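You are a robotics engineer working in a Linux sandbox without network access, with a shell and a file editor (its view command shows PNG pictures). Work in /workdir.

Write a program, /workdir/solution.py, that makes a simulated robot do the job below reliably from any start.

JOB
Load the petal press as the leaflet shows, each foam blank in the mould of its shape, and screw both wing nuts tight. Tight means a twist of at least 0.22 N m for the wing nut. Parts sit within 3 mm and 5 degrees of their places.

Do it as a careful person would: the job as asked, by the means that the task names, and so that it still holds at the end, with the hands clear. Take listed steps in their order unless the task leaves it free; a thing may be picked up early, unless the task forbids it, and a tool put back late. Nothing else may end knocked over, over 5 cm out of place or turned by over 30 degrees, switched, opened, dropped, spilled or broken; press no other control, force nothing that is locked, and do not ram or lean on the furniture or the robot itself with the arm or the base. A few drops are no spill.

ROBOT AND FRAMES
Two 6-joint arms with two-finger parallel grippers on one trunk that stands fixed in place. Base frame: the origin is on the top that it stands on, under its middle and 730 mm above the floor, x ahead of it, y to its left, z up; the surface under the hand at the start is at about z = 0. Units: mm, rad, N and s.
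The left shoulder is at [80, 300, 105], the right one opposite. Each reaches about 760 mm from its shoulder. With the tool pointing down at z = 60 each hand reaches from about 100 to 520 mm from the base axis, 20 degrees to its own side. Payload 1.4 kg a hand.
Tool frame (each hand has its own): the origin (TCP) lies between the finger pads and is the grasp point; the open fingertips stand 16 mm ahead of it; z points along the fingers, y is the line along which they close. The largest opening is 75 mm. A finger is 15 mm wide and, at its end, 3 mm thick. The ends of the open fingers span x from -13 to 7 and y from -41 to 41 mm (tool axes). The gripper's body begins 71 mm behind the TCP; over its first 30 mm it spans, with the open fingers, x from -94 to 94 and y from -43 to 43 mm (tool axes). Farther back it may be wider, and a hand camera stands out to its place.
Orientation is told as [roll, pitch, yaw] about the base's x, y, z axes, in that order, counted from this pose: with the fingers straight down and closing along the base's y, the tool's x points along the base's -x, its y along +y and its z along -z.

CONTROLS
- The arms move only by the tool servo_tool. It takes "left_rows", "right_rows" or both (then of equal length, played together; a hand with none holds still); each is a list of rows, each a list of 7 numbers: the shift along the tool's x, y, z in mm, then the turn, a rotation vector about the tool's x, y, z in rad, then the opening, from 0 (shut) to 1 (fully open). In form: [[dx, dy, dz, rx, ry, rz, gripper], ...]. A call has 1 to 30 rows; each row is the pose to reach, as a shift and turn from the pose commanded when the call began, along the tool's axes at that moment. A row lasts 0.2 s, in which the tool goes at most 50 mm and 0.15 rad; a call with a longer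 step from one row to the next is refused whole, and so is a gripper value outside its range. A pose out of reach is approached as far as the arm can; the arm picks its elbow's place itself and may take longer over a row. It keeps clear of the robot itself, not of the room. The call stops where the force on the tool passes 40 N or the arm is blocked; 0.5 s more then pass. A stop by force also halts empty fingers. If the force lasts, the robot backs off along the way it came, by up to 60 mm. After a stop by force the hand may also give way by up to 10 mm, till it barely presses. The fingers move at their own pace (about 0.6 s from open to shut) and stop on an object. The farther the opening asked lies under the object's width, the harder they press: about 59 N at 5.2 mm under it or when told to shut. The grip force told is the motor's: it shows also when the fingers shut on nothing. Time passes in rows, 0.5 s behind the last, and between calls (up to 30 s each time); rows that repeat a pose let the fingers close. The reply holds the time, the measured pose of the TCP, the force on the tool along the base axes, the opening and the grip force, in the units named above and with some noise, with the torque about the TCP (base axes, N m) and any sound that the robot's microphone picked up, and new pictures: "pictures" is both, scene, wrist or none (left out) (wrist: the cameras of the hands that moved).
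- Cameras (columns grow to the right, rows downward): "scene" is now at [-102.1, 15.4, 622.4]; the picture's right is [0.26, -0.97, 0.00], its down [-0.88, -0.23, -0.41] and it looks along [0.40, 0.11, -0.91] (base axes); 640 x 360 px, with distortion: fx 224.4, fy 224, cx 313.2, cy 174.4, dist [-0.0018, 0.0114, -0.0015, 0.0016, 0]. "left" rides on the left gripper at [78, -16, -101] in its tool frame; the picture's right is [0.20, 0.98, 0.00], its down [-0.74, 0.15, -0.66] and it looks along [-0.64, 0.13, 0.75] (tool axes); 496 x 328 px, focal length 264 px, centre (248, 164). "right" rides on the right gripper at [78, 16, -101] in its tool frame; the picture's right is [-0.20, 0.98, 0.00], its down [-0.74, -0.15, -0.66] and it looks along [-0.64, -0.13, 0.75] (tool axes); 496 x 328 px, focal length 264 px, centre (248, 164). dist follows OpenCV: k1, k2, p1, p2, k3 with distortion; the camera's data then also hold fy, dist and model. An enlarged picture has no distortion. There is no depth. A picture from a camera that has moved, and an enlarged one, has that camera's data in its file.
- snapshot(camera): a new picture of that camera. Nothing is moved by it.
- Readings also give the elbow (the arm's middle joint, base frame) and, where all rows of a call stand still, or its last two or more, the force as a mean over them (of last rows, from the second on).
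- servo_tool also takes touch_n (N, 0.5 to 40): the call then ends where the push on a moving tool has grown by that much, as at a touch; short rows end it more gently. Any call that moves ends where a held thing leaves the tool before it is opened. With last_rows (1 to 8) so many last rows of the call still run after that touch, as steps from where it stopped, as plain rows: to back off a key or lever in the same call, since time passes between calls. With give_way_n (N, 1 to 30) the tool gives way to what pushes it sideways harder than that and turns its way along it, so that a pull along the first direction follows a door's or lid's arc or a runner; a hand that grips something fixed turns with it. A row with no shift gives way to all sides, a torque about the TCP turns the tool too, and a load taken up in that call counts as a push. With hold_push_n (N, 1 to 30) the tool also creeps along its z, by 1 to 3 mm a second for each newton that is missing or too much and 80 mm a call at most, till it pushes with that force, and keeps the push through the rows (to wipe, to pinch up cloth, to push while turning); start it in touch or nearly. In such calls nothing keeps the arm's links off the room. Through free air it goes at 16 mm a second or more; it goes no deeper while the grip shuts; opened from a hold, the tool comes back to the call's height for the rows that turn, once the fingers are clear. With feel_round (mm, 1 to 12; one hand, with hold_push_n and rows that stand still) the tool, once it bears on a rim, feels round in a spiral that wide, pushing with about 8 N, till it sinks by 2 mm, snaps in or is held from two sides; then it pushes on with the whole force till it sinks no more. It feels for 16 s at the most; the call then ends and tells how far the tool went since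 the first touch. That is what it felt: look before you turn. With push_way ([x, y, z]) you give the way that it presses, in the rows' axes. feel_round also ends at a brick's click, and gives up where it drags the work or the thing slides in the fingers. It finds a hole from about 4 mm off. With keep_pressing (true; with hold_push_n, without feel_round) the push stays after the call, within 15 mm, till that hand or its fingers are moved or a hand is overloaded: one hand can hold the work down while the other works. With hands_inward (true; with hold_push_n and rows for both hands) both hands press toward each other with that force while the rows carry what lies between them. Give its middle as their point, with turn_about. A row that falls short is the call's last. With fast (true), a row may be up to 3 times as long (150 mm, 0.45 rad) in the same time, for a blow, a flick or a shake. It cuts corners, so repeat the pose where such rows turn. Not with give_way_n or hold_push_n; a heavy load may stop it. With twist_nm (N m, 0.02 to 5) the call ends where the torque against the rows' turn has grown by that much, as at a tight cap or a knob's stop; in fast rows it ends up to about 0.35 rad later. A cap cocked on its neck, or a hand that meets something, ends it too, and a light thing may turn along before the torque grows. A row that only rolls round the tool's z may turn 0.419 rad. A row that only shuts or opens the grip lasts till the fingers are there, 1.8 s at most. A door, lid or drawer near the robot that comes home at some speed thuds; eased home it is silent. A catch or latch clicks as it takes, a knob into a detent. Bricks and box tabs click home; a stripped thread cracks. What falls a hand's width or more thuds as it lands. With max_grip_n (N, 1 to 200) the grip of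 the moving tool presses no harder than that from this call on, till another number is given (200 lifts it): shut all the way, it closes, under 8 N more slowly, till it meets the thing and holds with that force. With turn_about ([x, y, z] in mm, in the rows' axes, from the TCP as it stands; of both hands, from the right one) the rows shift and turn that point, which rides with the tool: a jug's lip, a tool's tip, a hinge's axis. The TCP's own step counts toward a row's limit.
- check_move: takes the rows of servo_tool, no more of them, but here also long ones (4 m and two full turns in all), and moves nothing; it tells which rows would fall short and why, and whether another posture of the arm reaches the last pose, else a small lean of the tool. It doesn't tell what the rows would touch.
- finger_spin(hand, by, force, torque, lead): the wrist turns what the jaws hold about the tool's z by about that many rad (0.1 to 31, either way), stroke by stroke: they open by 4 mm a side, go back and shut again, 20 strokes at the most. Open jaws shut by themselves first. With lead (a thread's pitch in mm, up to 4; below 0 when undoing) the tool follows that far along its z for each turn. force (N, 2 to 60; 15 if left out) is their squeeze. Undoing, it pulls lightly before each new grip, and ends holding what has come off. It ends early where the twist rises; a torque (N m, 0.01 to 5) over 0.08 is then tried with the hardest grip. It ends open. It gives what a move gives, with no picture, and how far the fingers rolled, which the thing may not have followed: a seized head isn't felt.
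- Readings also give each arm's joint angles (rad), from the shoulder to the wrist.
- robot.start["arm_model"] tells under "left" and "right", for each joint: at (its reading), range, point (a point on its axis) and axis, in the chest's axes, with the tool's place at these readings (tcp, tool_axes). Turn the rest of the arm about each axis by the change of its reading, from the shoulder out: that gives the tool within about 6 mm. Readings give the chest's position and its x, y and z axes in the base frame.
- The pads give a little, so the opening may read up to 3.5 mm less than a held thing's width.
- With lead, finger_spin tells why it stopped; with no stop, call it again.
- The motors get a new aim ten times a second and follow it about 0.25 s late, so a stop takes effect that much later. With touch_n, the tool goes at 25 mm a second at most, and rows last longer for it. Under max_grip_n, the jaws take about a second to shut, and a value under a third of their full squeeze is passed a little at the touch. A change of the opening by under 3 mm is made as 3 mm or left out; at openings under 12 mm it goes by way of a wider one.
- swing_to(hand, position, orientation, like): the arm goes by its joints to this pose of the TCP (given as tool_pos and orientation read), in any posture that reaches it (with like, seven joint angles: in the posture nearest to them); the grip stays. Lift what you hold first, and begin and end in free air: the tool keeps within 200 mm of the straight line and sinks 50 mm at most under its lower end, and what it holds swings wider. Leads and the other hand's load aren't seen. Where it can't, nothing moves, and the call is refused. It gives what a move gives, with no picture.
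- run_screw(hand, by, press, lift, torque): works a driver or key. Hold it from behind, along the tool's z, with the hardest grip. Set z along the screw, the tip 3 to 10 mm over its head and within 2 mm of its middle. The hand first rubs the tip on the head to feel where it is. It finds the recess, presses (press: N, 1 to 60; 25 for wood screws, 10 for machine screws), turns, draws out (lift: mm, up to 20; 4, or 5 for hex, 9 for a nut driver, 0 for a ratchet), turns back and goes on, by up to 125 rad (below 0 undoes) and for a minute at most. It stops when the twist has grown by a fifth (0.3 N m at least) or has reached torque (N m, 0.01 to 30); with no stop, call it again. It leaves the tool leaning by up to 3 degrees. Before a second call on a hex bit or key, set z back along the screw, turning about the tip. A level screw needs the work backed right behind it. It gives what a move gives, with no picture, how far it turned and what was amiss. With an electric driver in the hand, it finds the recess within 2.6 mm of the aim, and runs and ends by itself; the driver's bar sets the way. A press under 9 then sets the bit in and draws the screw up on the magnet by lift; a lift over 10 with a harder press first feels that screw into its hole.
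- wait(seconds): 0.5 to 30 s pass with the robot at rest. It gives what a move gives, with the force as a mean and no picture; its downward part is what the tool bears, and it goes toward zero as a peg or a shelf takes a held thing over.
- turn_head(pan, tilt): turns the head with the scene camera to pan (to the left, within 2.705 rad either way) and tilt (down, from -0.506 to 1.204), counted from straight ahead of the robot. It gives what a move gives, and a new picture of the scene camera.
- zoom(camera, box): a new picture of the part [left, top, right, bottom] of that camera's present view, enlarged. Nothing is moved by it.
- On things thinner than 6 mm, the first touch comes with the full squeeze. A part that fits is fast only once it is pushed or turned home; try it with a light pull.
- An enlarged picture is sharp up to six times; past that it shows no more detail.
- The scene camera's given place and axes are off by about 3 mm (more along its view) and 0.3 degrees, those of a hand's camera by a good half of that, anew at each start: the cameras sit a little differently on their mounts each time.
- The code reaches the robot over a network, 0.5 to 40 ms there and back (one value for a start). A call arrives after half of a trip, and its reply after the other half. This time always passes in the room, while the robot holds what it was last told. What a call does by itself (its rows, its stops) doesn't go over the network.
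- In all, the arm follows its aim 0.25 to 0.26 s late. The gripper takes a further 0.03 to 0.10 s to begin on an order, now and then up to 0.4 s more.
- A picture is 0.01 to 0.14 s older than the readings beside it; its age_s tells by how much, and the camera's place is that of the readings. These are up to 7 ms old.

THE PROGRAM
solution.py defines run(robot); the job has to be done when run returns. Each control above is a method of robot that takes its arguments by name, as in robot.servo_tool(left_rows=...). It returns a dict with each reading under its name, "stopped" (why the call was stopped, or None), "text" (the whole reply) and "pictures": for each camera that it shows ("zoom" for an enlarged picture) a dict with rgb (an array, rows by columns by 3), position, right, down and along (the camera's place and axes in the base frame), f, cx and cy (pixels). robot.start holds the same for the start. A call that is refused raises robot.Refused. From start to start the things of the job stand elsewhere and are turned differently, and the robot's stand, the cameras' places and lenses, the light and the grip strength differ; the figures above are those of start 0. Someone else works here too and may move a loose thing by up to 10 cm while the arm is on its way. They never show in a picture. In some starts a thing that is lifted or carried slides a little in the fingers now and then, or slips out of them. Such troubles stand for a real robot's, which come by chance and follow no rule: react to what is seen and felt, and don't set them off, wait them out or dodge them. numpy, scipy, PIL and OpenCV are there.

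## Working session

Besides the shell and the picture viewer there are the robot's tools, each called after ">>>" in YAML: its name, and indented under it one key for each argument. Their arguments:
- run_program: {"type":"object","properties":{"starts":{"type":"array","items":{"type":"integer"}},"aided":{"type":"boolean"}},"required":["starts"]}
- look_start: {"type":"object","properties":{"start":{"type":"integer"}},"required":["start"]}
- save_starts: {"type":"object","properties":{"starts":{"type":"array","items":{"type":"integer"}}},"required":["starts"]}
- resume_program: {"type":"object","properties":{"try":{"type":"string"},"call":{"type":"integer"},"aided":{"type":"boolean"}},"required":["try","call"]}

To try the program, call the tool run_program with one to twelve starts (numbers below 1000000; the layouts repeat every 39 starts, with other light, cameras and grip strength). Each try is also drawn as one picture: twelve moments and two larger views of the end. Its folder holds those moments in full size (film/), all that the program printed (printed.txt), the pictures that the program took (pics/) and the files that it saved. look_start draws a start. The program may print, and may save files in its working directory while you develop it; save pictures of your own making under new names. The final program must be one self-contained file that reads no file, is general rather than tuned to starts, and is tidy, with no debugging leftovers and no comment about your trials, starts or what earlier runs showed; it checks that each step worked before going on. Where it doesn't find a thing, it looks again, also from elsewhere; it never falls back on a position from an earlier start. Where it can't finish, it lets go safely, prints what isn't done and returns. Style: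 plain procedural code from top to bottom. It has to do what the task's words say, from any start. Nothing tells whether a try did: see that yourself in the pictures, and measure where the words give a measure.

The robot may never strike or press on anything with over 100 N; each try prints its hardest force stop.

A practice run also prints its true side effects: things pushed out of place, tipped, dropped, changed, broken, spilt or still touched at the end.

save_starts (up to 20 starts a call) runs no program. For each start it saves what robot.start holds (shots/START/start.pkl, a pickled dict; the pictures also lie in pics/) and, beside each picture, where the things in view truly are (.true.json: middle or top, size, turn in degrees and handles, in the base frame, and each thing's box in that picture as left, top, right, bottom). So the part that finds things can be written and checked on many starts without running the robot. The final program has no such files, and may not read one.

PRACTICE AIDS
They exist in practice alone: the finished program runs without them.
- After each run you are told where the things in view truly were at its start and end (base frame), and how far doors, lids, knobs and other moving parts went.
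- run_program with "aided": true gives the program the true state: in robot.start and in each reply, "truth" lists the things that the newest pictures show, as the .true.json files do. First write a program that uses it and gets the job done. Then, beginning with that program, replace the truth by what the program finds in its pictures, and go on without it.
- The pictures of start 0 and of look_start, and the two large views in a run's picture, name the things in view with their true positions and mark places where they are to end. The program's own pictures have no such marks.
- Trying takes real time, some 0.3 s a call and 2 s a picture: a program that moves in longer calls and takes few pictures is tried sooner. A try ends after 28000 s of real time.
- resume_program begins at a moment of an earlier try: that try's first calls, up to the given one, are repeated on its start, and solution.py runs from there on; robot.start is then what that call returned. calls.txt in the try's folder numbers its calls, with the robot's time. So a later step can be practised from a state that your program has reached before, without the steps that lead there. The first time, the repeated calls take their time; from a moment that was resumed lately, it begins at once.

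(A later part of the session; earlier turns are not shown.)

```bash
cd /workdir && cat src/8_job.py src/9_run.py
```

```text
# ---------------------------------------------------------------- loading the press

def in_press(name):
    """A thing's pose in the frame of the press's base."""
    return inv(thing_pose("base")) @ thing_pose(name)


def look_at_press(hand, name, *others):
    """Measures the held thing and the press together. A plate hides much from the hand, so the head looks too."""
    loosen(name, spread(0.3, 0.1, 0.3, 0.2, 0.5, 0.2))
    view, close = snapshot(hand), close_up(hand, name)
    if not observe(close or view, name) and not look_at_load(hand, name):
        raise Setback(f"the {name} doesn't show in the fingers")
    seen = [observe(view, each) for each in ("base", *others)]
    if False in seen and True not in seen:
        find_press(hand)
        raise Setback("the press isn't where it was")
    if kind_of(name) == "plate":
        close = zoom("scene", apply(thing_pose(name), SHAPES[name].points * (1.1, 1.5, -3)))
        observe(close, name, 0.65)
    observe(close, "base", 0.65)
    show_rel(name, "base")  #D


def find_press(hand):
    """Looks for the press round where it was, with this hand's camera and then with the head's."""
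    loosen("base", spread(30, 30, 0, 0, 0, 5))
    if observe(snapshot(hand), "base"):
        return True
    loosen("base", spread(40, 40, 0, 0, 0, 5))
    for each in HANDS:
        park(each)
    return observe(zoom("scene", apply(thing_pose("base"), SHAPES["base"].points * (2, 3, 1))), "base")


def hold_over(hand, name, target, seat, drop, reach):
    """Brings a held thing to where sinking by drop will bring it to its seat on the target.
    reach is how far from the thing's middle its fit matters."""
    tolerance = spread(0.5, 0.5, 2 if drop else 1.2, 1.5, 1.5, min(0.5 / reach / DEG, 8))
    for _ in range(4):
        point = held_pose(name)[:3, 3]
        goal = pose((0, 0, drop) - sinking_drift(hand, point, drop)) @ thing_pose(target) @ seat @ inv(held_pose(name))
        align(hand, goal, point, tolerance)
        look_at_press(hand, name, *{target} - {"base"})
        off = between(thing_pose(target) @ seat, thing_pose(name))
        off[:3] += (thing_pose(target) @ seat)[:3, :3].T @ sinking_drift(hand, point, off[2] if drop else 0)
        print("   off", fmt(off))  #D
        if norm(off[:2]) + reach * abs(off[5]) < 0.85 and off[2] > -1.2:
            break


def bring_to_press(hand, name, seat):
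    """Carries a thing to a little above the studs, beside its seat where it would hide them."""
    top = shift(z=STUD_TOP - seat[2, 3]) @ seat
    aside = np.array([0, -3 * MOUNT[hand][1, 3], 0]) * (kind_of(name) == "plate")
    approach(hand, shift(z=4) @ thing_pose("base") @ top @ inv(held_pose(name)), 18, aside, -1.3 * aside)
    look_at_press(hand, name)
    return top


def slide_on(hand, name, seat):
    """Threads a held thing on the studs and lowers it to its seat, given in the base's frame.
    After two misses it is aimed a little nearer or farther, as the camera is least sure along its line of sight."""
    above, plate = bring_to_press(hand, name, seat), kind_of(name) == "plate"
    line = (above - inv(thing_pose("base")) @ tool_pose(hand) @ MOUNT[hand])[:3, 3] * (1, 1, 0)
    for offset in (0, 0, 1, -1, 2, -2):
        top = pose(offset * (0.7 if plate else 1.5) * line / norm(line)) @ above
        straight(hand, shift(z=10) @ thing_pose("base") @ top @ inv(held_pose(name)), 20, hold=0)
        straight(hand, shift(z=5) @ thing_pose("base") @ top @ inv(held_pose(name)))
        hold_over(hand, name, "base", top, 5, STUD_X if plate else 1)
        sink(hand, in_press(name)[2, 3] - STUD_TOP + (10 if plate else 8))
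        loosen(name, spread(1, 0.2, 1, 0.5, 3, 0.3))
        loosen("base", spread(0.3, 0.3, 0, 0, 0, 0.2))
        look_at_press(hand, name)
        show_rel(name, "base")  #D
        if apply(in_press(name), np.array([(-STUD_X, 0, 0), (STUD_X, 0, 0)]) * plate)[:, 2].max() < STUD_TOP - 3:
            break
    else:
        raise Setback(f"the {name} won't go on the studs")
    goal = thing_pose("base") @ seat @ inv(held_pose(name))
    if in_press(name)[2, 3] > seat[2, 3] + 12:
        straight(hand, shift(z=6) @ goal, 10, learn=False)
    straight(hand, shift(z=-1.5) @ goal, 4, learn=False)
    show_rel(name, "base")  #D
    release(hand, name, "base")
    loosen("base", spread(2, 2, 0, 0, 0, 1))


def lay_in(hand, name, mould, seat):
    """Lets a held blank down into the mould's hollow, with the fingertips kept out of it."""
    bring_to_press(hand, name, seat)
    over = turn(z=np.pi * (np.cos(heading(inv(in_press(mould)) @ seat)) < 0)) @ shift(z=PLATE_H)
    approach(hand, thing_pose(mould) @ over @ inv(held_pose(name)), 30)
    look_at_press(hand, name, mould)
    tips = apply(inv(held_pose(name)), [(-5, 0, FINGERTIP), (6, 0, FINGERTIP)])[:, 2].min()
    over = over @ shift(z=1.8 - min(tips, 0))
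    straight(hand, shift(z=2) @ thing_pose(mould) @ over @ inv(held_pose(name)), 8)
    hold_over(hand, name, mould, over, 0, 0.6 * BLANKS[name][0])
    show_rel(name, mould)  #D
    release(hand, name, "base")
    if S.arms[hand].opening < open_width(name) - 4:  # the fingers are caught in the hollow
        set_grip(hand, grip_width(name) - 4, 3)
        rise(hand, 8, 4)
        set_grip(hand, open_width(name), 3)


def tones_at(view, image, name, points):
    """The tones of a picture at these points of the base frame, and which of them no other thing hides."""
    points = apply(inv(eye_pose(view)), points)
    shown = in_picture(view, project(view, points))
    for body, T in blockers_for(view, name):
        shown &= ~hidden(body, inv(T)[:3, 3], apply(inv(T), points), 1.5)
    return tones(sample(image, project(view, points)))[:, :2], shown


def covers_last(view, name):
    """Whether a plate's own colour shows where that of the part before it in the stack would show without it."""
    plain = cv2.erode(blurred(view, 0.5), np.ones((5, 5)))  # without the white veins of the covers
    shades, shown = tones_at(view, plain, name, apply(thing_pose(name), list(product(range(-24, 25, 2), range(-9, 10), [4]))))
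    own, last = (np.array(COLOURS[colour_of(each)][0][:2]) for each in (name, STACK[STACK.index(name) - 1]))
    shares = (shades[shown] - table_map([view]).grey[:2] - last) @ (own - last) / norm(own - last) ** 2
    print("   colour", name, shown.mean(), np.median(np.r_[shares, 0]))  #D
    return shown.mean() > 0.3 and np.median(shares) > 0.5


def shows_at(hand, name, seat, leeway):
    """Whether a thing shows on the studs at its seat, give or take a leeway in height; a nut may stand at any turn.
    If not, the thing is forgotten."""
    nut = kind_of(name) == "nut"
    sigma = spread(0.7, 0.7, leeway, 1, 1, 10 if nut else 0.5)
    set_thing(name, seat, sigma, "base")
    view = close_up(hand, name) or snapshot(hand)
    press_seen = observe(view, "base")
    if nut:
        press, blockers = inv(eye_pose(view)) @ thing_pose("base"), blockers_for(view, name)
        prior = np.diag(sigma ** 2 + (1, 1, 1, 0, 0, 0))
        seat = max((seat @ turn(z=yaw * DEG) for yaw in range(0, 180, 30)),
                   key=lambda T: fit(view, SHAPES[name], press @ T, prior, blockers).merit)
        set_thing(name, seat, sigma, "base")
    seen, found = observe(view, name), in_press(name)
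    show_rel(name, "base")  #D
    height = np.clip(found[2, 3], NUT_SEAT, THREAD_TOP) if nut else seat[2, 3]
    seat = shift(*seat[:2, 3], height) @ turn(z=heading(found))
    if seen and norm((found - seat)[:3, 3]) < 3.5 and (kind_of(name) != "plate" or covers_last(view, name)):
        set_thing(name, seat, spread(0.6, 0.6, 0.5, 0.1, 0.1, 3 if nut else 0.5), "base")
        return True
    del S.things[name]
    if press_seen is False:
        find_press(hand)
    return False


def overhang(view, name, mould, margin):
    """The area of the mould's top on which a blank's colour shows more than a margin outside its place.
    Infinite if the colour doesn't show in the hollow, None if too much is hidden."""
    grid = np.array(list(product(np.arange(-55, 55, 0.5), np.arange(-27, 27, 0.5), [PLATE_H])))
    beyond = outside(SHAPES[name], grid - (0, 0, PLATE_H - BLANK_H / 2))
    shades, shown = tones_at(view, blurred(view, 0.5), name, apply(thing_pose(mould), grid))
    band = (beyond > margin) & (beyond < 6)
    if shown[band].mean() < 0.5:
        return None
    inner, outer = (np.median(shades[shown & part], axis=0) for part in (beyond < -1, beyond > 5))
    shares = (shades[shown & band] - outer) @ (inner - outer) / max(norm(inner - outer), 0.4) ** 2
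    print(f"   overhang {name} shown {shown[band].mean():.2f} contrast {norm(inner - outer):.2f} margin {margin:.2f} area {(shares > 0.5).sum() / 4}")  #D
    return (shares > 0.5).sum() / 4 if norm(inner - outer) > 0.4 else np.inf


def lies_in(hand, name, mould):
    """Looks from where the hand is and from both sides whether a blank lies in its hollow and not on the rim.
    If not, the blank is forgotten. Blur is given more room each time that a blank has had to be seen to."""
    S.things.pop(name, None)
    loosen(mould, spread(0.7, 0.7, 0, 0, 0, 0.3))
    areas, target = [], apply(thing_pose(mould), (0, 0, PLATE_H))
    postures = sorted(viewpoints(hand, target, 200) + viewpoints(hand, target, 240),
                      key=lambda q: (tool_at(hand, q) @ MOUNT[hand])[:3, 2] @ thing_pose(mould)[:3, 1])
    for q in [None] + postures[:1] + postures[-1:]:
        if q is not None:
            travel(hand, q, hold=3)
        view = zoom(hand, apply(thing_pose(mould), 1.1 * SHAPES[mould].points)) or snapshot(hand)
        if observe(view, "base") is False:
            find_press(hand)
        elif observe(view, mould):
            area = overhang(view, name, mould, min(2 + 0.15 * S.rejected.count(name), 3))
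            areas += [] if area is None else [area]
        if max(areas, default=0) > 15:
            break
    if len(areas) < min(2, len(postures) + 1) or max(areas) > 15:
        S.rejected.append(name)
        return False
    set_thing(name, in_press(mould) @ shift(z=PLATE_H - HOLLOW), spread(0.6, 0.6, 0.5, 0.1, 0.1, 1), "base")
    return True


def is_in_place(hand, name, seat, mould=None):
    """Looks whether a thing is in its place in the press: from where the hand is, and then from elsewhere."""
    if mould:
        return lies_in(hand, name, mould)
    if shows_at(hand, name, seat, 3):
        return True
    for q in viewpoints(hand, (thing_pose("base") @ seat)[:3, 3], 210)[::-5][:2]:
        travel(hand, q, hold=3)
        if shows_at(hand, name, seat, 3):
            return True
    return False


def load(name, seat, mould):
    """Fetches a thing, puts it in the press and looks whether it is there."""
    base, kind, here = thing_pose("base"), kind_of(name), thing_pose(name)
    if S.things[name].holder not in HANDS and norm((in_press(name) - seat)[:3, 3] * (1, 1, 0.5)) < 8:
        if is_in_place(nearer_hand(here), name, seat, mould):
            return
        if mould:  # a blank that has missed the hollow lies on the mould's top
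            set_thing(name, shift(*here[:2, 3], (base @ seat)[2, 3]) @ turn(z=heading(here)), spread(3, 3, 1, 1, 1, 5))
        else:
            set_thing(name, here, spread(3, 3, 3, 3, 3, 5))
    seats = [base @ seat @ turn(z=yaw * DEG) for yaw in range(0, 180, 15 if kind == "nut" else 180)]
    over_studs = STUD_TOP + 8 - seat[2, 3]
    hand, place = fetch(name, seats, (6, 30) if mould else (6 * (kind == "washer"), over_studs / 2, over_studs))
    seat = inv(base) @ place
    with suppress(Slip):  # it may have fallen into place
        lay_in(hand, name, mould, seat) if mould else slide_on(hand, name, seat)
    rise(hand, 30 if mould else max(STUD_TOP + 10 - seat[2, 3], 30))
    if not is_in_place(hand, name, seat, mould):
        raise Setback(f"the {name} isn't in its place")


# ---------------------------------------------------------------- screwing a nut down

FORK_GAP, FORK_LIFT = 24, 22  # the fingers stand on both sides of the hub and push the wings


def fork_frame(fork):
    """The tool's axes at the nut's middle, leaning outward, before the roll."""
    centre = apply(thing_pose(fork.nut), (0, 0, 12))
    return pose(centre, (0, 0, np.arctan2(*(centre - ARM_FOOT[fork.hand])[1::-1]))) @ turn(y=-fork.lean) @ DOWN


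def fork_pose(fork, roll, lift=0):
    return shift(z=lift) @ fork_frame(fork) @ turn(z=roll) @ turn(y=-fork.dip) @ shift(4, 0, 8 - FINGERTIP)


def fork_roll(fork, across):
    """The roll at which the fingers stand apart along this direction."""
    x, y = np.linalg.solve(fork_frame(fork)[:2, :2], across[:2])
    return np.arctan2(-x, y)


def plan_fork(name):
    """The hand that can best turn a nut, how it leans, how it dips its camera, and its first and last roll."""
    best, fork = np.inf, None
    for hand, lean, dip, span, middle in product(HANDS, range(-10, 31, 5), (0, 8, 16), (208, 196), (0, -4, 4, -8, 8)):
        cost = abs(lean) / 5 + dip / 8 + (208 - span) / 4
        option = SimpleNamespace(nut=name, hand=hand, lean=lean * DEG, dip=dip * DEG,
                                 first=(middle - span / 2) * DEG, last=(middle + span / 2) * DEG)
        rolls = np.linspace(option.first, option.last, 9)
        if cost < best:
            poses = [fork_pose(option, roll, lift) for lift in (FORK_LIFT, -7) for roll in rolls]
            cost += strain(hand, poses, FORK_GAP, [])
        if cost < best:
            best, fork = cost, option
    print("   fork", round(best, 1), fork and (fork.hand, np.array([fork.lean, fork.dip, fork.first, fork.last]) / DEG))  #D
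    if fork is None:
        raise Setback(f"the {name} is out of reach")
    return fork


def press_home(fork):
    """Turns on in small steps and measures the twist. True once that is well above what counts as tight;
    the readings hold friction and noise, so the fewer of them there are, the higher they have to be."""
    hand, twists = fork.hand, []
    for roll in np.arange(fork_roll(fork, tool_pose(hand)[:3, 1]), fork.last, 1.5 * DEG):
        if not drive(hand, [joints_for(hand, fork_pose(fork, roll))], hold=3, learn=False):
            return False
        print(f"   twist {roll / DEG:.0f} {forces(hand)}")  #D
        twists.append(S.reply[hand + "_wrist_torque"][2])
        if any(np.mean(twists[-count:]) > 2.3 * TIGHT + 0.3 / count for count in range(1, len(twists) + 1)):
            return True
    return False


def screw(name):
    """Runs a nut down in half turns, lifting the fork over its wings to go back, and makes it tight."""
    fork = plan_fork(name)
    hand = fork.hand

    def sweep(start, end, lift, step, **options):
        rolls = np.linspace(start, end, 2 + int(abs(end - start) / step))
        return drive(hand, [joints_for(hand, fork_pose(fork, roll, lift)) for roll in rolls], 1, **options)

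    def roll_at_wings():
        earliest = fork.first - 30 * DEG
        return max((fork_roll(fork, thing_pose(name)[:3, 0]) - earliest) % np.pi + earliest, fork.first)

    S.arms[hand].grip = FORK_GAP / FULL_OPENING
    travel(hand, joints_for(hand, fork_pose(fork, roll_at_wings(), FORK_LIFT)))
    seat = in_press(name)
    for _ in range(24):
        if not shows_at(hand, name, seat, 0.6):
            if not is_in_place(hand, name, seat):
                raise Setback(f"the {name} doesn't show on its stud")
            travel(hand, joints_for(hand, fork_pose(fork, roll_at_wings(), FORK_LIFT)))
        start, low = roll_at_wings(), in_press(name)[2, 3] < NUT_SEAT + 3
        print(f"   stroke start {start / DEG:.0f} z {in_press(name)[2, 3]:.1f}")  #D
        sweep(fork_roll(fork, tool_pose(hand)[:3, 1]), start, FORK_LIFT, 0.135)
        straight(hand, fork_pose(fork, start), 8, learn=False)
        set_grip(hand, 0 if low else FORK_GAP - 3.5)  # a loose fork would ride over the wings of a stiff nut
        free = sweep(start, fork.last, 0, 0.06 if low else 0.1, twist_nm=TIGHT)
        tight = not free and low and press_home(fork)
        end = fork_roll(fork, tool_pose(hand)[:3, 1])
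        set_grip(hand, FORK_GAP)
        sweep(end, end - 15 * DEG, 0, 0.12)
        straight(hand, fork_pose(fork, end - 15 * DEG, FORK_LIFT), 12, learn=False)
        loosen("base", spread(0.5, 0.5, 0, 0, 0, 0.4) * (6 if low else 1))
        print(f"   stroke end {end / DEG:.0f} free {free} tight {tight}")  #D
        if tight:
            return
        seat = shift(z=-PITCH / 2 * free) @ in_press(name)
    raise Setback(f"the {name} doesn't get tight")


# ---------------------------------------------------------------- the job

TRIES = 12  # for each step


def begin(robot):
    """Finds the kit and learns the errors of both arms."""
    S.robot, S.reply = robot, robot.start
    start_arms()
    start_filter()
    S.lenses = {hand: as_view(hand, robot.start["pictures"][hand]) for hand in HANDS}
    S.lenses["scene"] = as_view("scene", take_reply(robot.turn_head(pan=0.15, tilt=1.05))["pictures"]["scene"])
    first = next(head_maps())[0]
    note_leaflet(first)
    for name in SHAPES:
        recognise(first, "scene", name)
    note_ground(first)
    for hand in HANDS:
        persist(calibrate, "base", hand)
    if apply(inv(thing_pose("base")), ARM_FOOT[nearer_hand(thing_pose("base"))])[0] > 0:  # the far stud comes first
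        turn_anchor("base", turn(z=np.pi))
    find(*(name for name in SHAPES if name not in S.things))


def steps():
    """The leaflet's steps: each thing with its seat in the base's frame and, for a blank, its mould."""
    level = BASE_H
    for colour, blank in LAYERS:
        yield colour + " mould", shift(z=level), None
        yield blank, shift(z=level + PLATE_H), colour + " mould"
        yield colour + " cover", shift(z=level + PLATE_H), None
        level += 2 * PLATE_H
    yield "bar", shift(z=level), None
    for kind, height in (("washer", level + BAR_H), ("nut", THREAD_TOP)):
        yield kind + " 1", shift(STUD_X, 0, height), None
        yield kind + " 2", shift(-STUD_X, 0, height), None


def do_step(name, seat, mould):
    if S.things[name].holder != "base":
        load(name, seat, mould)
    if kind_of(name) == "nut":
        screw(name)


def persist(step, name, *details):
    """Does a step with a thing, beginning it again after each setback. Every other try begins with empty hands,
    and the later ones of these with a new search, as something else may have been taken for the thing."""
    for attempt in range(TRIES):
        try:
            for hand in HANDS if attempt % 2 == 0 else ():
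                set_aside(hand)
            doubt = attempt % 2 == 0 and attempt > 3
            if (name not in S.things or doubt and not S.things[name].holder) and not find(name, hands_first=doubt):
                raise Setback(f"the {name} isn't to be found")
            return step(name, *details)
        except (Setback, S.robot.Refused) as setback:
            if attempt == TRIES - 1:
                raise
            print("! setback:", setback)  #D
            print("Trying again:", setback)


def run(robot):
    undone = list(steps())
    try:
        begin(robot)
        while undone:
            checkpoint(undone[0][0].replace(" ", "_"))  #D
            print("STEP", undone[0][0])  #D
            persist(do_step, *undone[0])
            del undone[0]
    except (Setback, robot.Refused) as trouble:
        print("Giving up:", trouble)
    for hand in HANDS:
        try:
            set_aside(hand)
            park(hand)
        except (Setback, robot.Refused) as trouble:
            print(f"The {hand} hand may not be clear:", trouble)
    if undone:
        print("Not done (not in place, or not tight):", ", ".join(name for name, _, _ in undone))
    else:
        print("The press is loaded and both wing nuts are tight.")
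```

```bash
cd /workdir && n=$(grep -n "STEP nut 2" runs/063_start148/log.txt | cut -d: -f1); sed -n "$n,\$p" runs/063_start148/log.txt | head -150 | cut -c1-200 | grep -v "     try"; ls runs/063_start148
```

```text
STEP nut 2
   plan nut 2: 11 ways from 0.7, direct inf, relay inf
   way right [ 15.35  -2.16  -6.5   65.31 -75.13 -75.13]
   travel left legs=1 checks=1 margin=-0 least 9 ends 8 30
   travel right legs=1 checks=1 margin=-0 least 30 ends 30 30
   fit#312 right nut 2: q=0.71 n=137 chi=2.7 d=[ 4.9  -0.05  1.17  0.04  0.35  2.65]
   fit#313 right nut 2: q=0.62 n=137 chi=5.4 d=[ 1.32 -0.48  1.91  0.06  0.68  0.06]
   fit#314 right nut 2: q=0.66 n=135 chi=2.3 d=[ 0.3  -0.16  1.3  -0.01  0.42 -0.01]
   align 1 [ 0.3   0.38  0.01 -0.07 -0.14 -0.12]
   gripped nut 2: 10.9 of 39.2, 28.1 N
   fit#315 right nut 2: q=0.76 n=79 chi=0.8 d=[-0.04  0.17  1.36  0.84  0.24  0.95]
   held [ 0.52 -0.2   0.59  0.89  0.51  1.31]
   plan nut 2: 11 ways from 0.7, direct inf, relay inf
   meeting 5.48795674875684 (array([239.3 , -11.03, 174.91]), array([0.21, 0.52, 0.83]), array([ -1.77,   0.  , -23.81,  -0.  ,  12.  ,   0.  ]))
   travel right legs=2 checks=3 margin=-0 least 19 ends 18 30
   fit#316 right nut 2: q=0.77 n=77 chi=0.3 d=[ 0.08 -0.08 -0.21 -0.08 -0.41 -0.19]
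   travel left legs=1 checks=1 margin=-0 least 9 ends 30 9
   fit#317 left nut 2: q=0.82 n=98 chi=0.7 d=[ 0.02 -0.78 -0.1   0.02 -0.57 -0.05]
   fit#318 left nut 2: q=0.79 n=106 chi=1.7 d=[-0.75  0.17  0.17 -0.08 -0.15 -0.04]
   fit#319 left nut 2: q=0.82 n=106 chi=0.4 d=[-0.09  0.12  0.01 -0.11 -0.15 -0.08]
   align 2 [-0.01 -0.58  0.46 -0.2   0.55 -0.45]
   gripped nut 2: 38.6 of 39.2, 26.8 N
   travel right legs=1 checks=1 margin=-0 least 30 ends 30 30
   fit#320 left nut 2: q=0.86 n=127 chi=0.3 d=[ 0.56  0.27  0.48 -0.42 -1.16 -0.13]
   held [-0.36  0.01 -0.14  0.2  -0.65 -0.01]
   plan nut 2: 11 ways from 0.7, direct 0.9, relay inf
   travel left legs=1 checks=1 margin=-0 least 22 ends 30 22
   TRUTH mould cover (242.0, 89.0, 56.0) 110.0 0
   TRUTH washer (266.0, 24.0, 100.0) -43.0 0
   TRUTH wing nut (266.0, 23.0, 112.0) 76.0 0
   TRUTH wing nut (216.0, 157.0, 150.0) 169.0 1
   fit#321 left nut 2: q=0.81 n=127 chi=0.2 d=[ 0.12 -0.05  0.19 -0.15 -0.07 -0.03]
   fit#322 left base: q=0.91 n=93 chi=0.5 d=[ 0.02 -2.45 -0.12 -0.07  0.01  0.97]
   fit#323 left base: q=0.91 n=57 chi=1.5 d=[ 0.06  0.   -0.44 -0.23  0.1  -0.01]
   REL nut 2 on base [-72.77  -0.39 140.5   -0.17  -0.08 -31.17]
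   align 1 [ 0.23  0.29 -0.01  0.13 -0.37 -1.24]
   TRUTH wing nut (218.0, 155.0, 132.0) 169.0 1
   fit#324 left nut 2: q=0.81 n=127 chi=0.0 d=[ 0.02 -0.01  0.05 -0.03 -0.05 -0.01]
   fit#325 left base: q=0.99 n=69 chi=1.4 d=[-0.27 -1.07 -0.25 -0.07  0.04 -0.08]
   fit#326 left base: q=0.98 n=37 chi=0.6 d=[ 0.3  -0.08 -0.17  0.01 -0.02  0.01]
   REL nut 2 on base [-70.58   0.6  123.29   0.44   0.04 -31.16]
   off [-0.68  0.79  5.29  0.41  0.15 -1.16]
   align 1 [-0.04 -0.05  0.73 -0.32 -0.49 -2.25]
   TRUTH wing nut (216.0, 154.0, 133.0) 168.0 1
   fit#327 left nut 2: q=0.81 n=127 chi=0.0 d=[ 0.05 -0.    0.1   0.   -0.09 -0.04]
   fit#328 left base: q=0.99 n=70 chi=1.8 d=[-0.14  0.6  -0.02  0.02  0.01  0.07]
   fit#329 left base: q=0.99 n=40 chi=0.5 d=[-0.05  0.19 -0.11  0.   -0.   -0.05]
   REL nut 2 on base [-70.17  -0.84 123.9    0.42  -0.46 -32.34]
   off [ 0.42 -0.17  5.9   0.52 -0.33 -2.34]
   TRUTH wing nut (218.0, 154.0, 121.0) 168.0 4
   fit#330 left nut 2: q=0.80 n=127 chi=0.1 d=[-0.12 -0.05  0.14 -0.06  0.31 -0.04]
   fit#331 left base: q=0.99 n=68 chi=0.4 d=[ 0.09  0.32  0.    0.01 -0.02  0.03]
   fit#332 left base: q=0.98 n=38 chi=0.4 d=[ 0.15  0.1  -0.21 -0.   -0.02  0.  ]
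   REL nut 2 on base [-70.11   0.16 111.73  -3.16   1.74 -32.25]
   REL nut 2 on base [-70.11   0.16 111.73  -3.16   1.74 -32.25]
   REL nut 2 on base [-70.59  -0.15 110.09   0.06   0.01 -30.19]
   fit#333 left base: q=0.99 n=52 chi=0.3 d=[-0.16 -0.82 -0.32 -0.05  0.03 -0.12]
   fit#334 left nut 2: q=0.82 n=137 chi=1.3 d=[-0.33  0.37  2.17 -0.35 -0.59 -0.13]
   REL nut 2 on base [-70.07   0.33 111.43  -0.45  -0.46 -30.12]
   fork 1.4 ('left', array([   5.,    0., -104.,  104.]))
   travel left legs=2 checks=3 margin=-0 least 15 ends 18 16
   fit#335 left base: q=0.94 n=39 chi=1.1 d=[-1.18 -0.28 -0.36 -0.05  0.1   0.1 ]
   fit#336 left nut 2: q=0.78 n=133 chi=2.0 d=[-0.66  0.52  0.72 -0.11 -0.23 -0.12]
   REL nut 2 on base [-70.22   0.56 109.75  -0.17  -0.16 -30.27]
   stroke start -33 z 109.3
   stroke end 103 free True tight False
   fit#337 left base: q=0.86 n=78 chi=2.8 d=[ 0.52  1.81  0.02  0.09 -0.04 -0.  ]
   fit#338 left nut 2: q=0.81 n=135 chi=5.0 d=[-1.11  1.5   2.15  0.09  0.14 15.07]
   REL nut 2 on base [-70.8   -0.02 109.04  -0.13   0.01  44.81]
   stroke start -104 z 109.0
   stroke end 103 free True tight False
   fit#339 left base: q=0.86 n=86 chi=0.5 d=[ 0.95 -0.07  0.15  0.   -0.08 -0.01]
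   fit#340 left nut 2: q=0.76 n=135 chi=1.1 d=[-0.44  0.63  0.2  -0.18 -0.33  2.71]
   REL nut 2 on base [-70.52   0.1  108.48  -0.03  -0.33  47.51]
   stroke start -104 z 108.5
   stroke end 103 free True tight False
   fit#341 left base: q=0.85 n=86 chi=0.3 d=[ 0.64 -0.23  0.05 -0.01 -0.05 -0.1 ]
   fit#342 left nut 2: q=0.83 n=103 chi=1.6 d=[-0.51  1.7   1.7   0.16  0.26 -1.03]
   REL nut 2 on base [-70.65   0.14 108.05  -0.13   0.15  46.51]
   stroke start -104 z 108.1
   stroke end 103 free True tight False
   fit#343 left base: q=0.85 n=87 chi=0.2 d=[ 0.5   0.07 -0.    0.01 -0.04 -0.09]
   fit#344 left nut 2: q=0.76 n=131 chi=1.2 d=[-0.52  0.72  0.09 -0.24 -0.21  1.29]
   REL nut 2 on base [-70.62   0.09 107.43  -0.12  -0.25  47.79]
   stroke start -104 z 107.4
   stroke end 103 free True tight False
   fit#345 left base: q=0.85 n=85 chi=0.2 d=[ 0.42  0.28  0.02  0.02 -0.03  0.02]
   fit#346 left nut 2: q=0.76 n=132 chi=1.0 d=[-0.46  0.67  0.11 -0.09 -0.25 -0.13]
   REL nut 2 on base [-70.57   0.08 106.82   0.03  -0.23  47.66]
   stroke start -104 z 106.8
   stroke end 103 free True tight False
   fit#347 left base: q=0.85 n=86 chi=0.3 d=[ 0.6  -0.08  0.06 -0.   -0.05  0.06]
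   fit#348 left nut 2: q=0.76 n=131 chi=1.4 d=[-0.58  0.76  0.14 -0.22 -0.03  0.61]
   REL nut 2 on base [-70.67   0.06 106.23  -0.18  -0.09  48.26]
   stroke start -104 z 106.2
   stroke end 103 free True tight False
   fit#349 left base: q=0.81 n=101 chi=0.3 d=[ 0.6  -0.12  0.   -0.01 -0.05 -0.06]
   fit#350 left nut 2: q=0.79 n=131 chi=1.2 d=[-0.39  0.57  0.06 -0.07 -0.69 -0.87]
   REL nut 2 on base [-70.5    0.05 105.59   0.23  -0.63  47.39]
   stroke start -104 z 105.6
   stroke end 103 free True tight False
   fit#351 left base: q=0.81 n=105 chi=0.4 d=[-0.03  0.1  -0.19 -0.08 -0.02  0.14]
   fit#352 left nut 2: q=0.77 n=134 chi=0.6 d=[-0.35  0.34  0.24 -0.11 -0.43  0.03]
   REL nut 2 on base [-70.34  -0.04 105.08   0.08  -0.42  47.43]
   stroke start -104 z 105.1
   stroke end 103 free True tight False
   fit#353 left base: q=0.80 n=107 chi=0.3 d=[ 0.34  0.22 -0.01  0.03 -0.09  0.1 ]
   fit#354 left nut 2: q=0.79 n=135 chi=0.7 d=[-0.3   0.58  0.1   0.02 -0.25  0.61]
   REL nut 2 on base [-70.46   0.11 104.47   0.13  -0.2   48.04]
   stroke start -104 z 104.5
   STOPPED stopped in row 8 (left hand): the torque grew by the amount asked; the commanded pose is now the measured one left t=1774 F=[0.9 0.  2.1] M=[ 0.02  0.13 -0.11] w=16.0 g=56.2 [-32.67 -16.98 
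   twist -86 t=1776 F=[ 3.9 -1.9  3.6] M=[ 0.25  0.43 -0.1 ] w=16.0 g=56.8
   twist -84 t=1777 F=[ 1.4  0.9 -0.9] M=[0.13 0.47 0.08] w=16.0 g=56.9
   twist -83 t=1778 F=[-2.4  3.2 -2.2] M=[0.02 0.29 0.08] w=16.0 g=56.8
   twist -81 t=1780 F=[-1.2  1.9 -4. ] M=[0.14 0.54 0.06] w=16.0 g=57.1
   twist -80 t=1781 F=[-1.5  3.2 -3. ] M=[0.07 0.33 0.09] w=16.0 g=57.3
   twist -78 t=1782 F=[ 0.6 -1.4 -4.1] M=[0.24 0.5  0.13] w=16.0 g=56.7
   twist -77 t=1784 F=[-3.3  0.9 -2.4] M=[0.21 0.07 0.07] w=16.0 g=56.9
   twist -75 t=1785 F=[-1.6  0.8 -5.5] M=[0.25 0.39 0.1 ] w=16.0 g=57.5
   twist -74 t=1786 F=[-2.6  3.2 -1.9] M=[0.04 0.17 0.11] w=16.0 g=57.1
   twist -72 t=1788 F=[-1.8  2.9 -2.5] M=[0.09 0.39 0.07] w=16.0 g=57.3
   twist -71 t=1789 F=[-0.7  1.6 -4.6] M=[0.18 0.35 0.06] w=16.0 g=56.7
   twist -69 t=1790 F=[-0.6  0.4 -2.1] M=[0.25 0.4  0.07] w=16.0 g=57.0
   twist -68 t=1792 F=[-0.8  1.5 -1.7] M=[0.24 0.39 0.08] w=16.0 g=57.7
   twist -66 t=1793 F=[-3.5  2.  -2.6] M=[0.18 0.03 0.09] w=16.0 g=57.4
   twist -65 t=1795 F=[ 0.1 -0.1 -2.9] M=[0.16 0.41 0.04] w=16.0 g=57.0
   twist -63 t=1796 F=[-1.5  0.2 -3.9] M=[0.21 0.45 0.11] w=16.0 g=56.9
   twist -62 t=1797 F=[-2.1  1.6 -2.5] M=[0.16 0.04 0.1 ] w=16.0 g=56.8
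   twist -60 t=1799 F=[-1.7  0.1 -2.8] M=[0.27 0.29 0.1 ] w=16.0 g=57.2
   twist -59 t=1800 F=[-3.5  1.8 -3.1] M=[ 0.27 -0.03  0.1 ] w=16.0 g=56.9
   twist -57 t=1802 F=[-1.2  1.8 -1.9] M=[0.09 0.24 0.1 ] w=16.0 g=57.0
   twist -56 t=1803 F=[-2.6  2.1 -1.9] M=[0.1  0.1  0.07] w=16.0 g=57.4
   twist -54 t=1804 F=[-1.1  1.3 -2.4] M=[0.22 0.29 0.07] w=16.0 g=57.3
   twist -53 t=1806 F=[-2.9  1.9 -2.7] M=[0.08 0.13 0.08] w=16.0 g=57.0
   twist -51 t=1807 F=[-3.3  1.6 -2.7] M=[0.05 0.14 0.11] w=16.0 g=56.7
   twist -50 t=1808 F=[-3.1  1.8 -2.8] M=[ 0.09 -0.01  0.12] w=16.0 g=56.9
   twist -48 t=1810 F=[-1.8  1.8 -1.1] M=[0.24 0.18 0.08] w=16.0 g=56.9
   twist -47 t=1811 F=[-1.8  2.2 -2.6] M=[0.11 0.14 0.1 ] w=16.0 g=56.5
   twist -45 t=1812 F=[-2.5  1.7 -2.9] M=[0.15 0.17 0.14] w=15.7 g=57.7
   twist -44 t=1814 F=[-1.8  2.6 -2.6] M=[0.12 0.14 0.08] w=15.7 g=57.0
   twist -42 t=1815 F=[-1.9  2.8 -2.4] M=[0.13 0.21 0.09] w=15.7 g=56.8
   twist -41 t=1816 F=[-2.8  2.4 -2.3] M=[0.18 0.18 0.08] w=15.7 g=57.2
   twist -39 t=1818 F=[-3.2  2.1 -3.4] M=[0.12 0.02 0.08] w=15.7 g=56.8
   twist -38 t=1819 F=[-2.5  2.9 -2.1] M=[0.02 0.08 0.1 ] w=15.7 g=56.7
   twist -36 t=1820 F=[-1.9  1.4 -3.9] M=[0.25 0.29 0.11] w=15.7 g=56.7
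bar.pkl
blue_cover.pkl
blue_mould.pkl
calls.txt
film
film.png
fit001_base.jpg
fit002_bar.jpg
fit003_blue_mould.jpg
fit004_blue_cover.jpg
fit005_leaf.jpg
fit006_orange_mould.jpg
fit007_orange_cover.jpg
fit008_lily.jpg
fit009_teal_mould.jpg
fit010_teal_cover.jpg
fit011_tulip.jpg
fit012_washer_1.jpg
fit013_nut_1.jpg
fit014_washer_2.jpg
fit015_nut_2.jpg
fit016_fingers.jpg
fit017_base.jpg
fit018_fingers.jpg
fit019_base.jpg
fit020_base.jpg
fit021_base.jpg
fit022_fingers.jpg
fit023_base.jpg
fit024_fingers.jpg
fit025_base.jpg
fit026_base.jpg
fit027_base.jpg
fit028_blue_mould.jpg
fit029_blue_mould.jpg
fit030_blue_mould.jpg
fit031_blue_mould.jpg
fit032_blue_mould.jpg
fit033_base.jpg
fit034_blue_mould.jpg
fit035_base.jpg
fit036_blue_mould.jpg
fit037_base.jpg
fit038_blue_mould.jpg
fit039_base.jpg
fit040_blue_mould.jpg
fit041_base.jpg
fit042_blue_mould.jpg
fit043_base.jpg
fit044_blue_mould.jpg
fit045_base.jpg
fit046_blue_mould.jpg
fit047_base.jpg
fit048_base.jpg
fit049_blue_mould.jpg
fit050_leaf.jpg
fit051_leaf.jpg
fit052_leaf.jpg
fit053_leaf.jpg
fit054_leaf.jpg
fit055_base.jpg
fit056_leaf.jpg
fit057_base.jpg
fit058_blue_mould.jpg
fit059_leaf.jpg
fit060_base.jpg
fit061_blue_mould.jpg
fit062_leaf.jpg
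fit063_base.jpg
fit064_blue_mould.jpg
fit065_base.jpg
fit066_blue_mould.jpg
fit067_base.jpg
fit068_blue_mould.jpg
fit069_base.jpg
fit070_blue_mould.jpg
fit071_blue_cover.jpg
fit072_blue_cover.jpg
fit073_blue_cover.jpg
fit074_blue_cover.jpg
fit075_blue_cover.jpg
fit076_base.jpg
fit077_blue_cover.jpg
fit078_base.jpg
fit079_blue_cover.jpg
fit080_blue_cover.jpg
fit081_base.jpg
fit082_blue_cover.jpg
fit083_blue_cover.jpg
fit084_base.jpg
fit085_blue_cover.jpg
fit086_blue_cover.jpg
fit087_base.jpg
fit088_base.jpg
fit089_blue_cover.jpg
fit090_orange_mould.jpg
fit091_orange_mould.jpg
fit092_orange_mould.jpg
fit093_orange_mould.jpg
fit094_orange_mould.jpg
fit095_base.jpg
fit096_orange_mould.jpg
fit097_base.jpg
fit098_orange_mould.jpg
fit099_base.jpg
fit100_orange_mould.jpg
fit101_base.jpg
fit102_orange_mould.jpg
fit103_base.jpg
fit104_orange_mould.jpg
fit105_base.jpg
fit106_orange_mould.jpg
fit107_base.jpg
fit108_orange_mould.jpg
fit109_base.jpg
fit110_base.jpg
fit111_orange_mould.jpg
fit112_lily.jpg
fit113_lily.jpg
fit114_lily.jpg
fit115_lily.jpg
fit116_lily.jpg
fit117_base.jpg
fit118_lily.jpg
fit119_base.jpg
fit120_orange_mould.jpg
fit121_lily.jpg
fit122_base.jpg
fit123_orange_mould.jpg
fit124_base.jpg
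fit125_orange_mould.jpg
fit126_base.jpg
fit127_orange_mould.jpg
fit128_base.jpg
fit129_orange_mould.jpg
fit130_orange_cover.jpg
fit131_orange_cover.jpg
fit132_orange_cover.jpg
fit133_orange_cover.jpg
fit134_orange_cover.jpg
fit135_base.jpg
fit136_orange_cover.jpg
fit137_base.jpg
fit138_orange_cover.jpg
fit139_base.jpg
fit140_orange_cover.jpg
fit141_base.jpg
fit142_orange_cover.jpg
fit143_base.jpg
fit144_orange_cover.jpg
fit145_base.jpg
fit146_orange_cover.jpg
fit147_base.jpg
fit148_orange_cover.jpg
fit149_base.jpg
fit150_base.jpg
fit151_orange_cover.jpg
fit152_base.jpg
fit153_orange_cover.jpg
fit154_teal_mould.jpg
fit155_teal_mould.jpg
fit156_teal_mould.jpg
fit157_teal_mould.jpg
fit158_teal_mould.jpg
fit159_base.jpg
fit160_teal_mould.jpg
fit161_base.jpg
fit162_teal_mould.jpg
fit163_base.jpg
fit164_teal_mould.jpg
fit165_base.jpg
fit166_teal_mould.jpg
fit167_base.jpg
fit168_teal_mould.jpg
fit169_base.jpg
fit170_teal_mould.jpg
fit171_base.jpg
fit172_teal_mould.jpg
fit173_base.jpg
fit174_base.jpg
fit175_teal_mould.jpg
fit176_tulip.jpg
fit177_tulip.jpg
fit178_tulip.jpg
fit179_tulip.jpg
fit180_tulip.jpg
fit181_base.jpg
fit182_tulip.jpg
fit183_base.jpg
fit184_teal_mould.jpg
fit185_tulip.jpg
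fit186_base.jpg
fit187_teal_mould.jpg
fit188_base.jpg
fit189_teal_mould.jpg
fit190_base.jpg
fit191_teal_mould.jpg
fit192_base.jpg
fit193_teal_mould.jpg
fit194_teal_cover.jpg
fit195_teal_cover.jpg
fit196_teal_cover.jpg
fit197_teal_cover.jpg
fit198_teal_cover.jpg
fit199_base.jpg
fit200_teal_cover.jpg
fit201_base.jpg
fit202_teal_cover.jpg
fit203_base.jpg
fit204_teal_cover.jpg
fit205_base.jpg
fit206_teal_cover.jpg
fit207_base.jpg
fit208_teal_cover.jpg
fit209_base.jpg
fit210_teal_cover.jpg
fit211_base.jpg
fit212_teal_cover.jpg
fit213_base.jpg
fit214_base.jpg
fit215_teal_cover.jpg
fit216_bar.jpg
fit217_bar.jpg
fit218_bar.jpg
fit219_bar.jpg
fit220_bar.jpg
fit221_base.jpg
fit222_bar.jpg
fit223_base.jpg
fit224_bar.jpg
fit225_base.jpg
fit226_bar.jpg
fit227_base.jpg
fit228_bar.jpg
fit229_base.jpg
fit230_bar.jpg
fit231_base.jpg
fit232_base.jpg
fit233_bar.jpg
fit234_washer_1.jpg
fit235_washer_1.jpg
fit236_washer_1.jpg
fit237_washer_1.jpg
fit238_washer_1.jpg
fit239_base.jpg
fit240_base.jpg
fit241_washer_1.jpg
fit242_base.jpg
fit243_washer_1.jpg
fit244_base.jpg
fit245_base.jpg
fit246_base.jpg
fit247_washer_1.jpg
fit248_washer_2.jpg
fit249_washer_2.jpg
fit250_washer_2.jpg
fit251_washer_2.jpg
fit252_washer_2.jpg
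fit253_base.jpg
fit254_base.jpg
fit255_washer_2.jpg
fit256_base.jpg
fit257_base.jpg
fit258_washer_2.jpg
fit259_base.jpg
fit260_base.jpg
fit261_base.jpg
fit262_washer_2.jpg
fit263_nut_1.jpg
fit264_nut_1.jpg
fit265_nut_1.jpg
fit266_nut_1.jpg
fit267_nut_1.jpg
fit268_nut_1.jpg
fit269_nut_1.jpg
fit270_nut_1.jpg
fit271_nut_1.jpg
fit272_nut_1.jpg
fit273_nut_1.jpg
fit274_nut_1.jpg
fit275_nut_1.jpg
fit276_nut_1.jpg
fit277_nut_1.jpg
fit278_nut_1.jpg
fit279_nut_1.jpg
fit280_nut_1.jpg
fit281_nut_1.jpg
fit282_nut_1.jpg
fit283_nut_1.jpg
fit284_nut_1.jpg
fit285_nut_1.jpg
fit286_base.jpg
fit287_base.jpg
fit288_nut_1.jpg
fit289_base.jpg
fit290_nut_1.jpg
fit291_base.jpg
fit292_nut_1.jpg
fit293_base.jpg
fit294_nut_1.jpg
fit295_nut_1.jpg
fit296_nut_1.jpg
fit297_nut_1.jpg
fit298_nut_1.jpg
fit299_nut_1.jpg
fit300_nut_1.jpg
fit301_nut_1.jpg
fit302_base.jpg
fit303_nut_1.jpg
fit304_base.jpg
fit305_nut_1.jpg
fit306_base.jpg
fit307_nut_1.jpg
fit308_base.jpg
fit309_nut_1.jpg
fit310_base.jpg
fit311_nut_1.jpg
fit312_nut_2.jpg
fit313_nut_2.jpg
fit314_nut_2.jpg
fit315_nut_2.jpg
fit316_nut_2.jpg
fit317_nut_2.jpg
fit318_nut_2.jpg
fit319_nut_2.jpg
fit320_nut_2.jpg
fit321_nut_2.jpg
fit322_base.jpg
fit323_base.jpg
fit324_nut_2.jpg
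fit325_base.jpg
fit326_base.jpg
fit327_nut_2.jpg
fit328_base.jpg
fit329_base.jpg
fit330_nut_2.jpg
fit331_base.jpg
fit332_base.jpg
fit333_base.jpg
fit334_nut_2.jpg
fit335_base.jpg
fit336_nut_2.jpg
fit337_base.jpg
fit338_nut_2.jpg
fit339_base.jpg
fit340_nut_2.jpg
fit341_base.jpg
fit342_nut_2.jpg
fit343_base.jpg
fit344_nut_2.jpg
fit345_base.jpg
fit346_nut_2.jpg
fit347_base.jpg
fit348_nut_2.jpg
fit349_base.jpg
fit350_nut_2.jpg
fit351_base.jpg
fit352_nut_2.jpg
fit353_base.jpg
fit354_nut_2.jpg
fit355_base.jpg
fit356_nut_2.jpg
fit357_base.jpg
fit358_nut_2.jpg
fit359_base.jpg
fit360_nut_2.jpg
fit361_base.jpg
fit362_nut_2.jpg
fit363_base.jpg
fit364_nut_2.jpg
fit365_base.jpg
fit366_nut_2.jpg
fit367_base.jpg
fit368_nut_2.jpg
fit369_base.jpg
fit370_base.jpg
fit371_base.jpg
fit372_nut_2.jpg
fit373_nut_2.jpg
fit374_nut_2.jpg
fit375_nut_2.jpg
fit376_nut_2.jpg
fit377_nut_2.jpg
fit378_base.jpg
fit379_nut_2.jpg
fit380_base.jpg
fit381_nut_2.jpg
fit382_base.jpg
fit383_nut_2.jpg
fit384_nut_2.jpg
fit385_nut_2.jpg
fit386_nut_2.jpg
fit387_nut_2.jpg
fit388_nut_2.jpg
fit389_base.jpg
fit390_nut_2.jpg
fit391_base.jpg
fit392_nut_2.jpg
fit393_base.jpg
fit394_nut_2.jpg
fit395_nut_2.jpg
fit396_nut_2.jpg
fit397_nut_2.jpg
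fit398_nut_2.jpg
fit399_nut_2.jpg
fit400_base.jpg
fit401_nut_2.jpg
fit402_base.jpg
fit403_nut_2.jpg
fit404_base.jpg
fit405_nut_2.jpg
leaf.pkl
lily.pkl
log.txt
nut_1.pkl
nut_2.pkl
orange_cover.pkl
orange_mould.pkl
pics
printed.txt
solution.py
teal_cover.pkl
teal_mould.pkl
tulip.pkl
washer_1.pkl
washer_2.pkl
```

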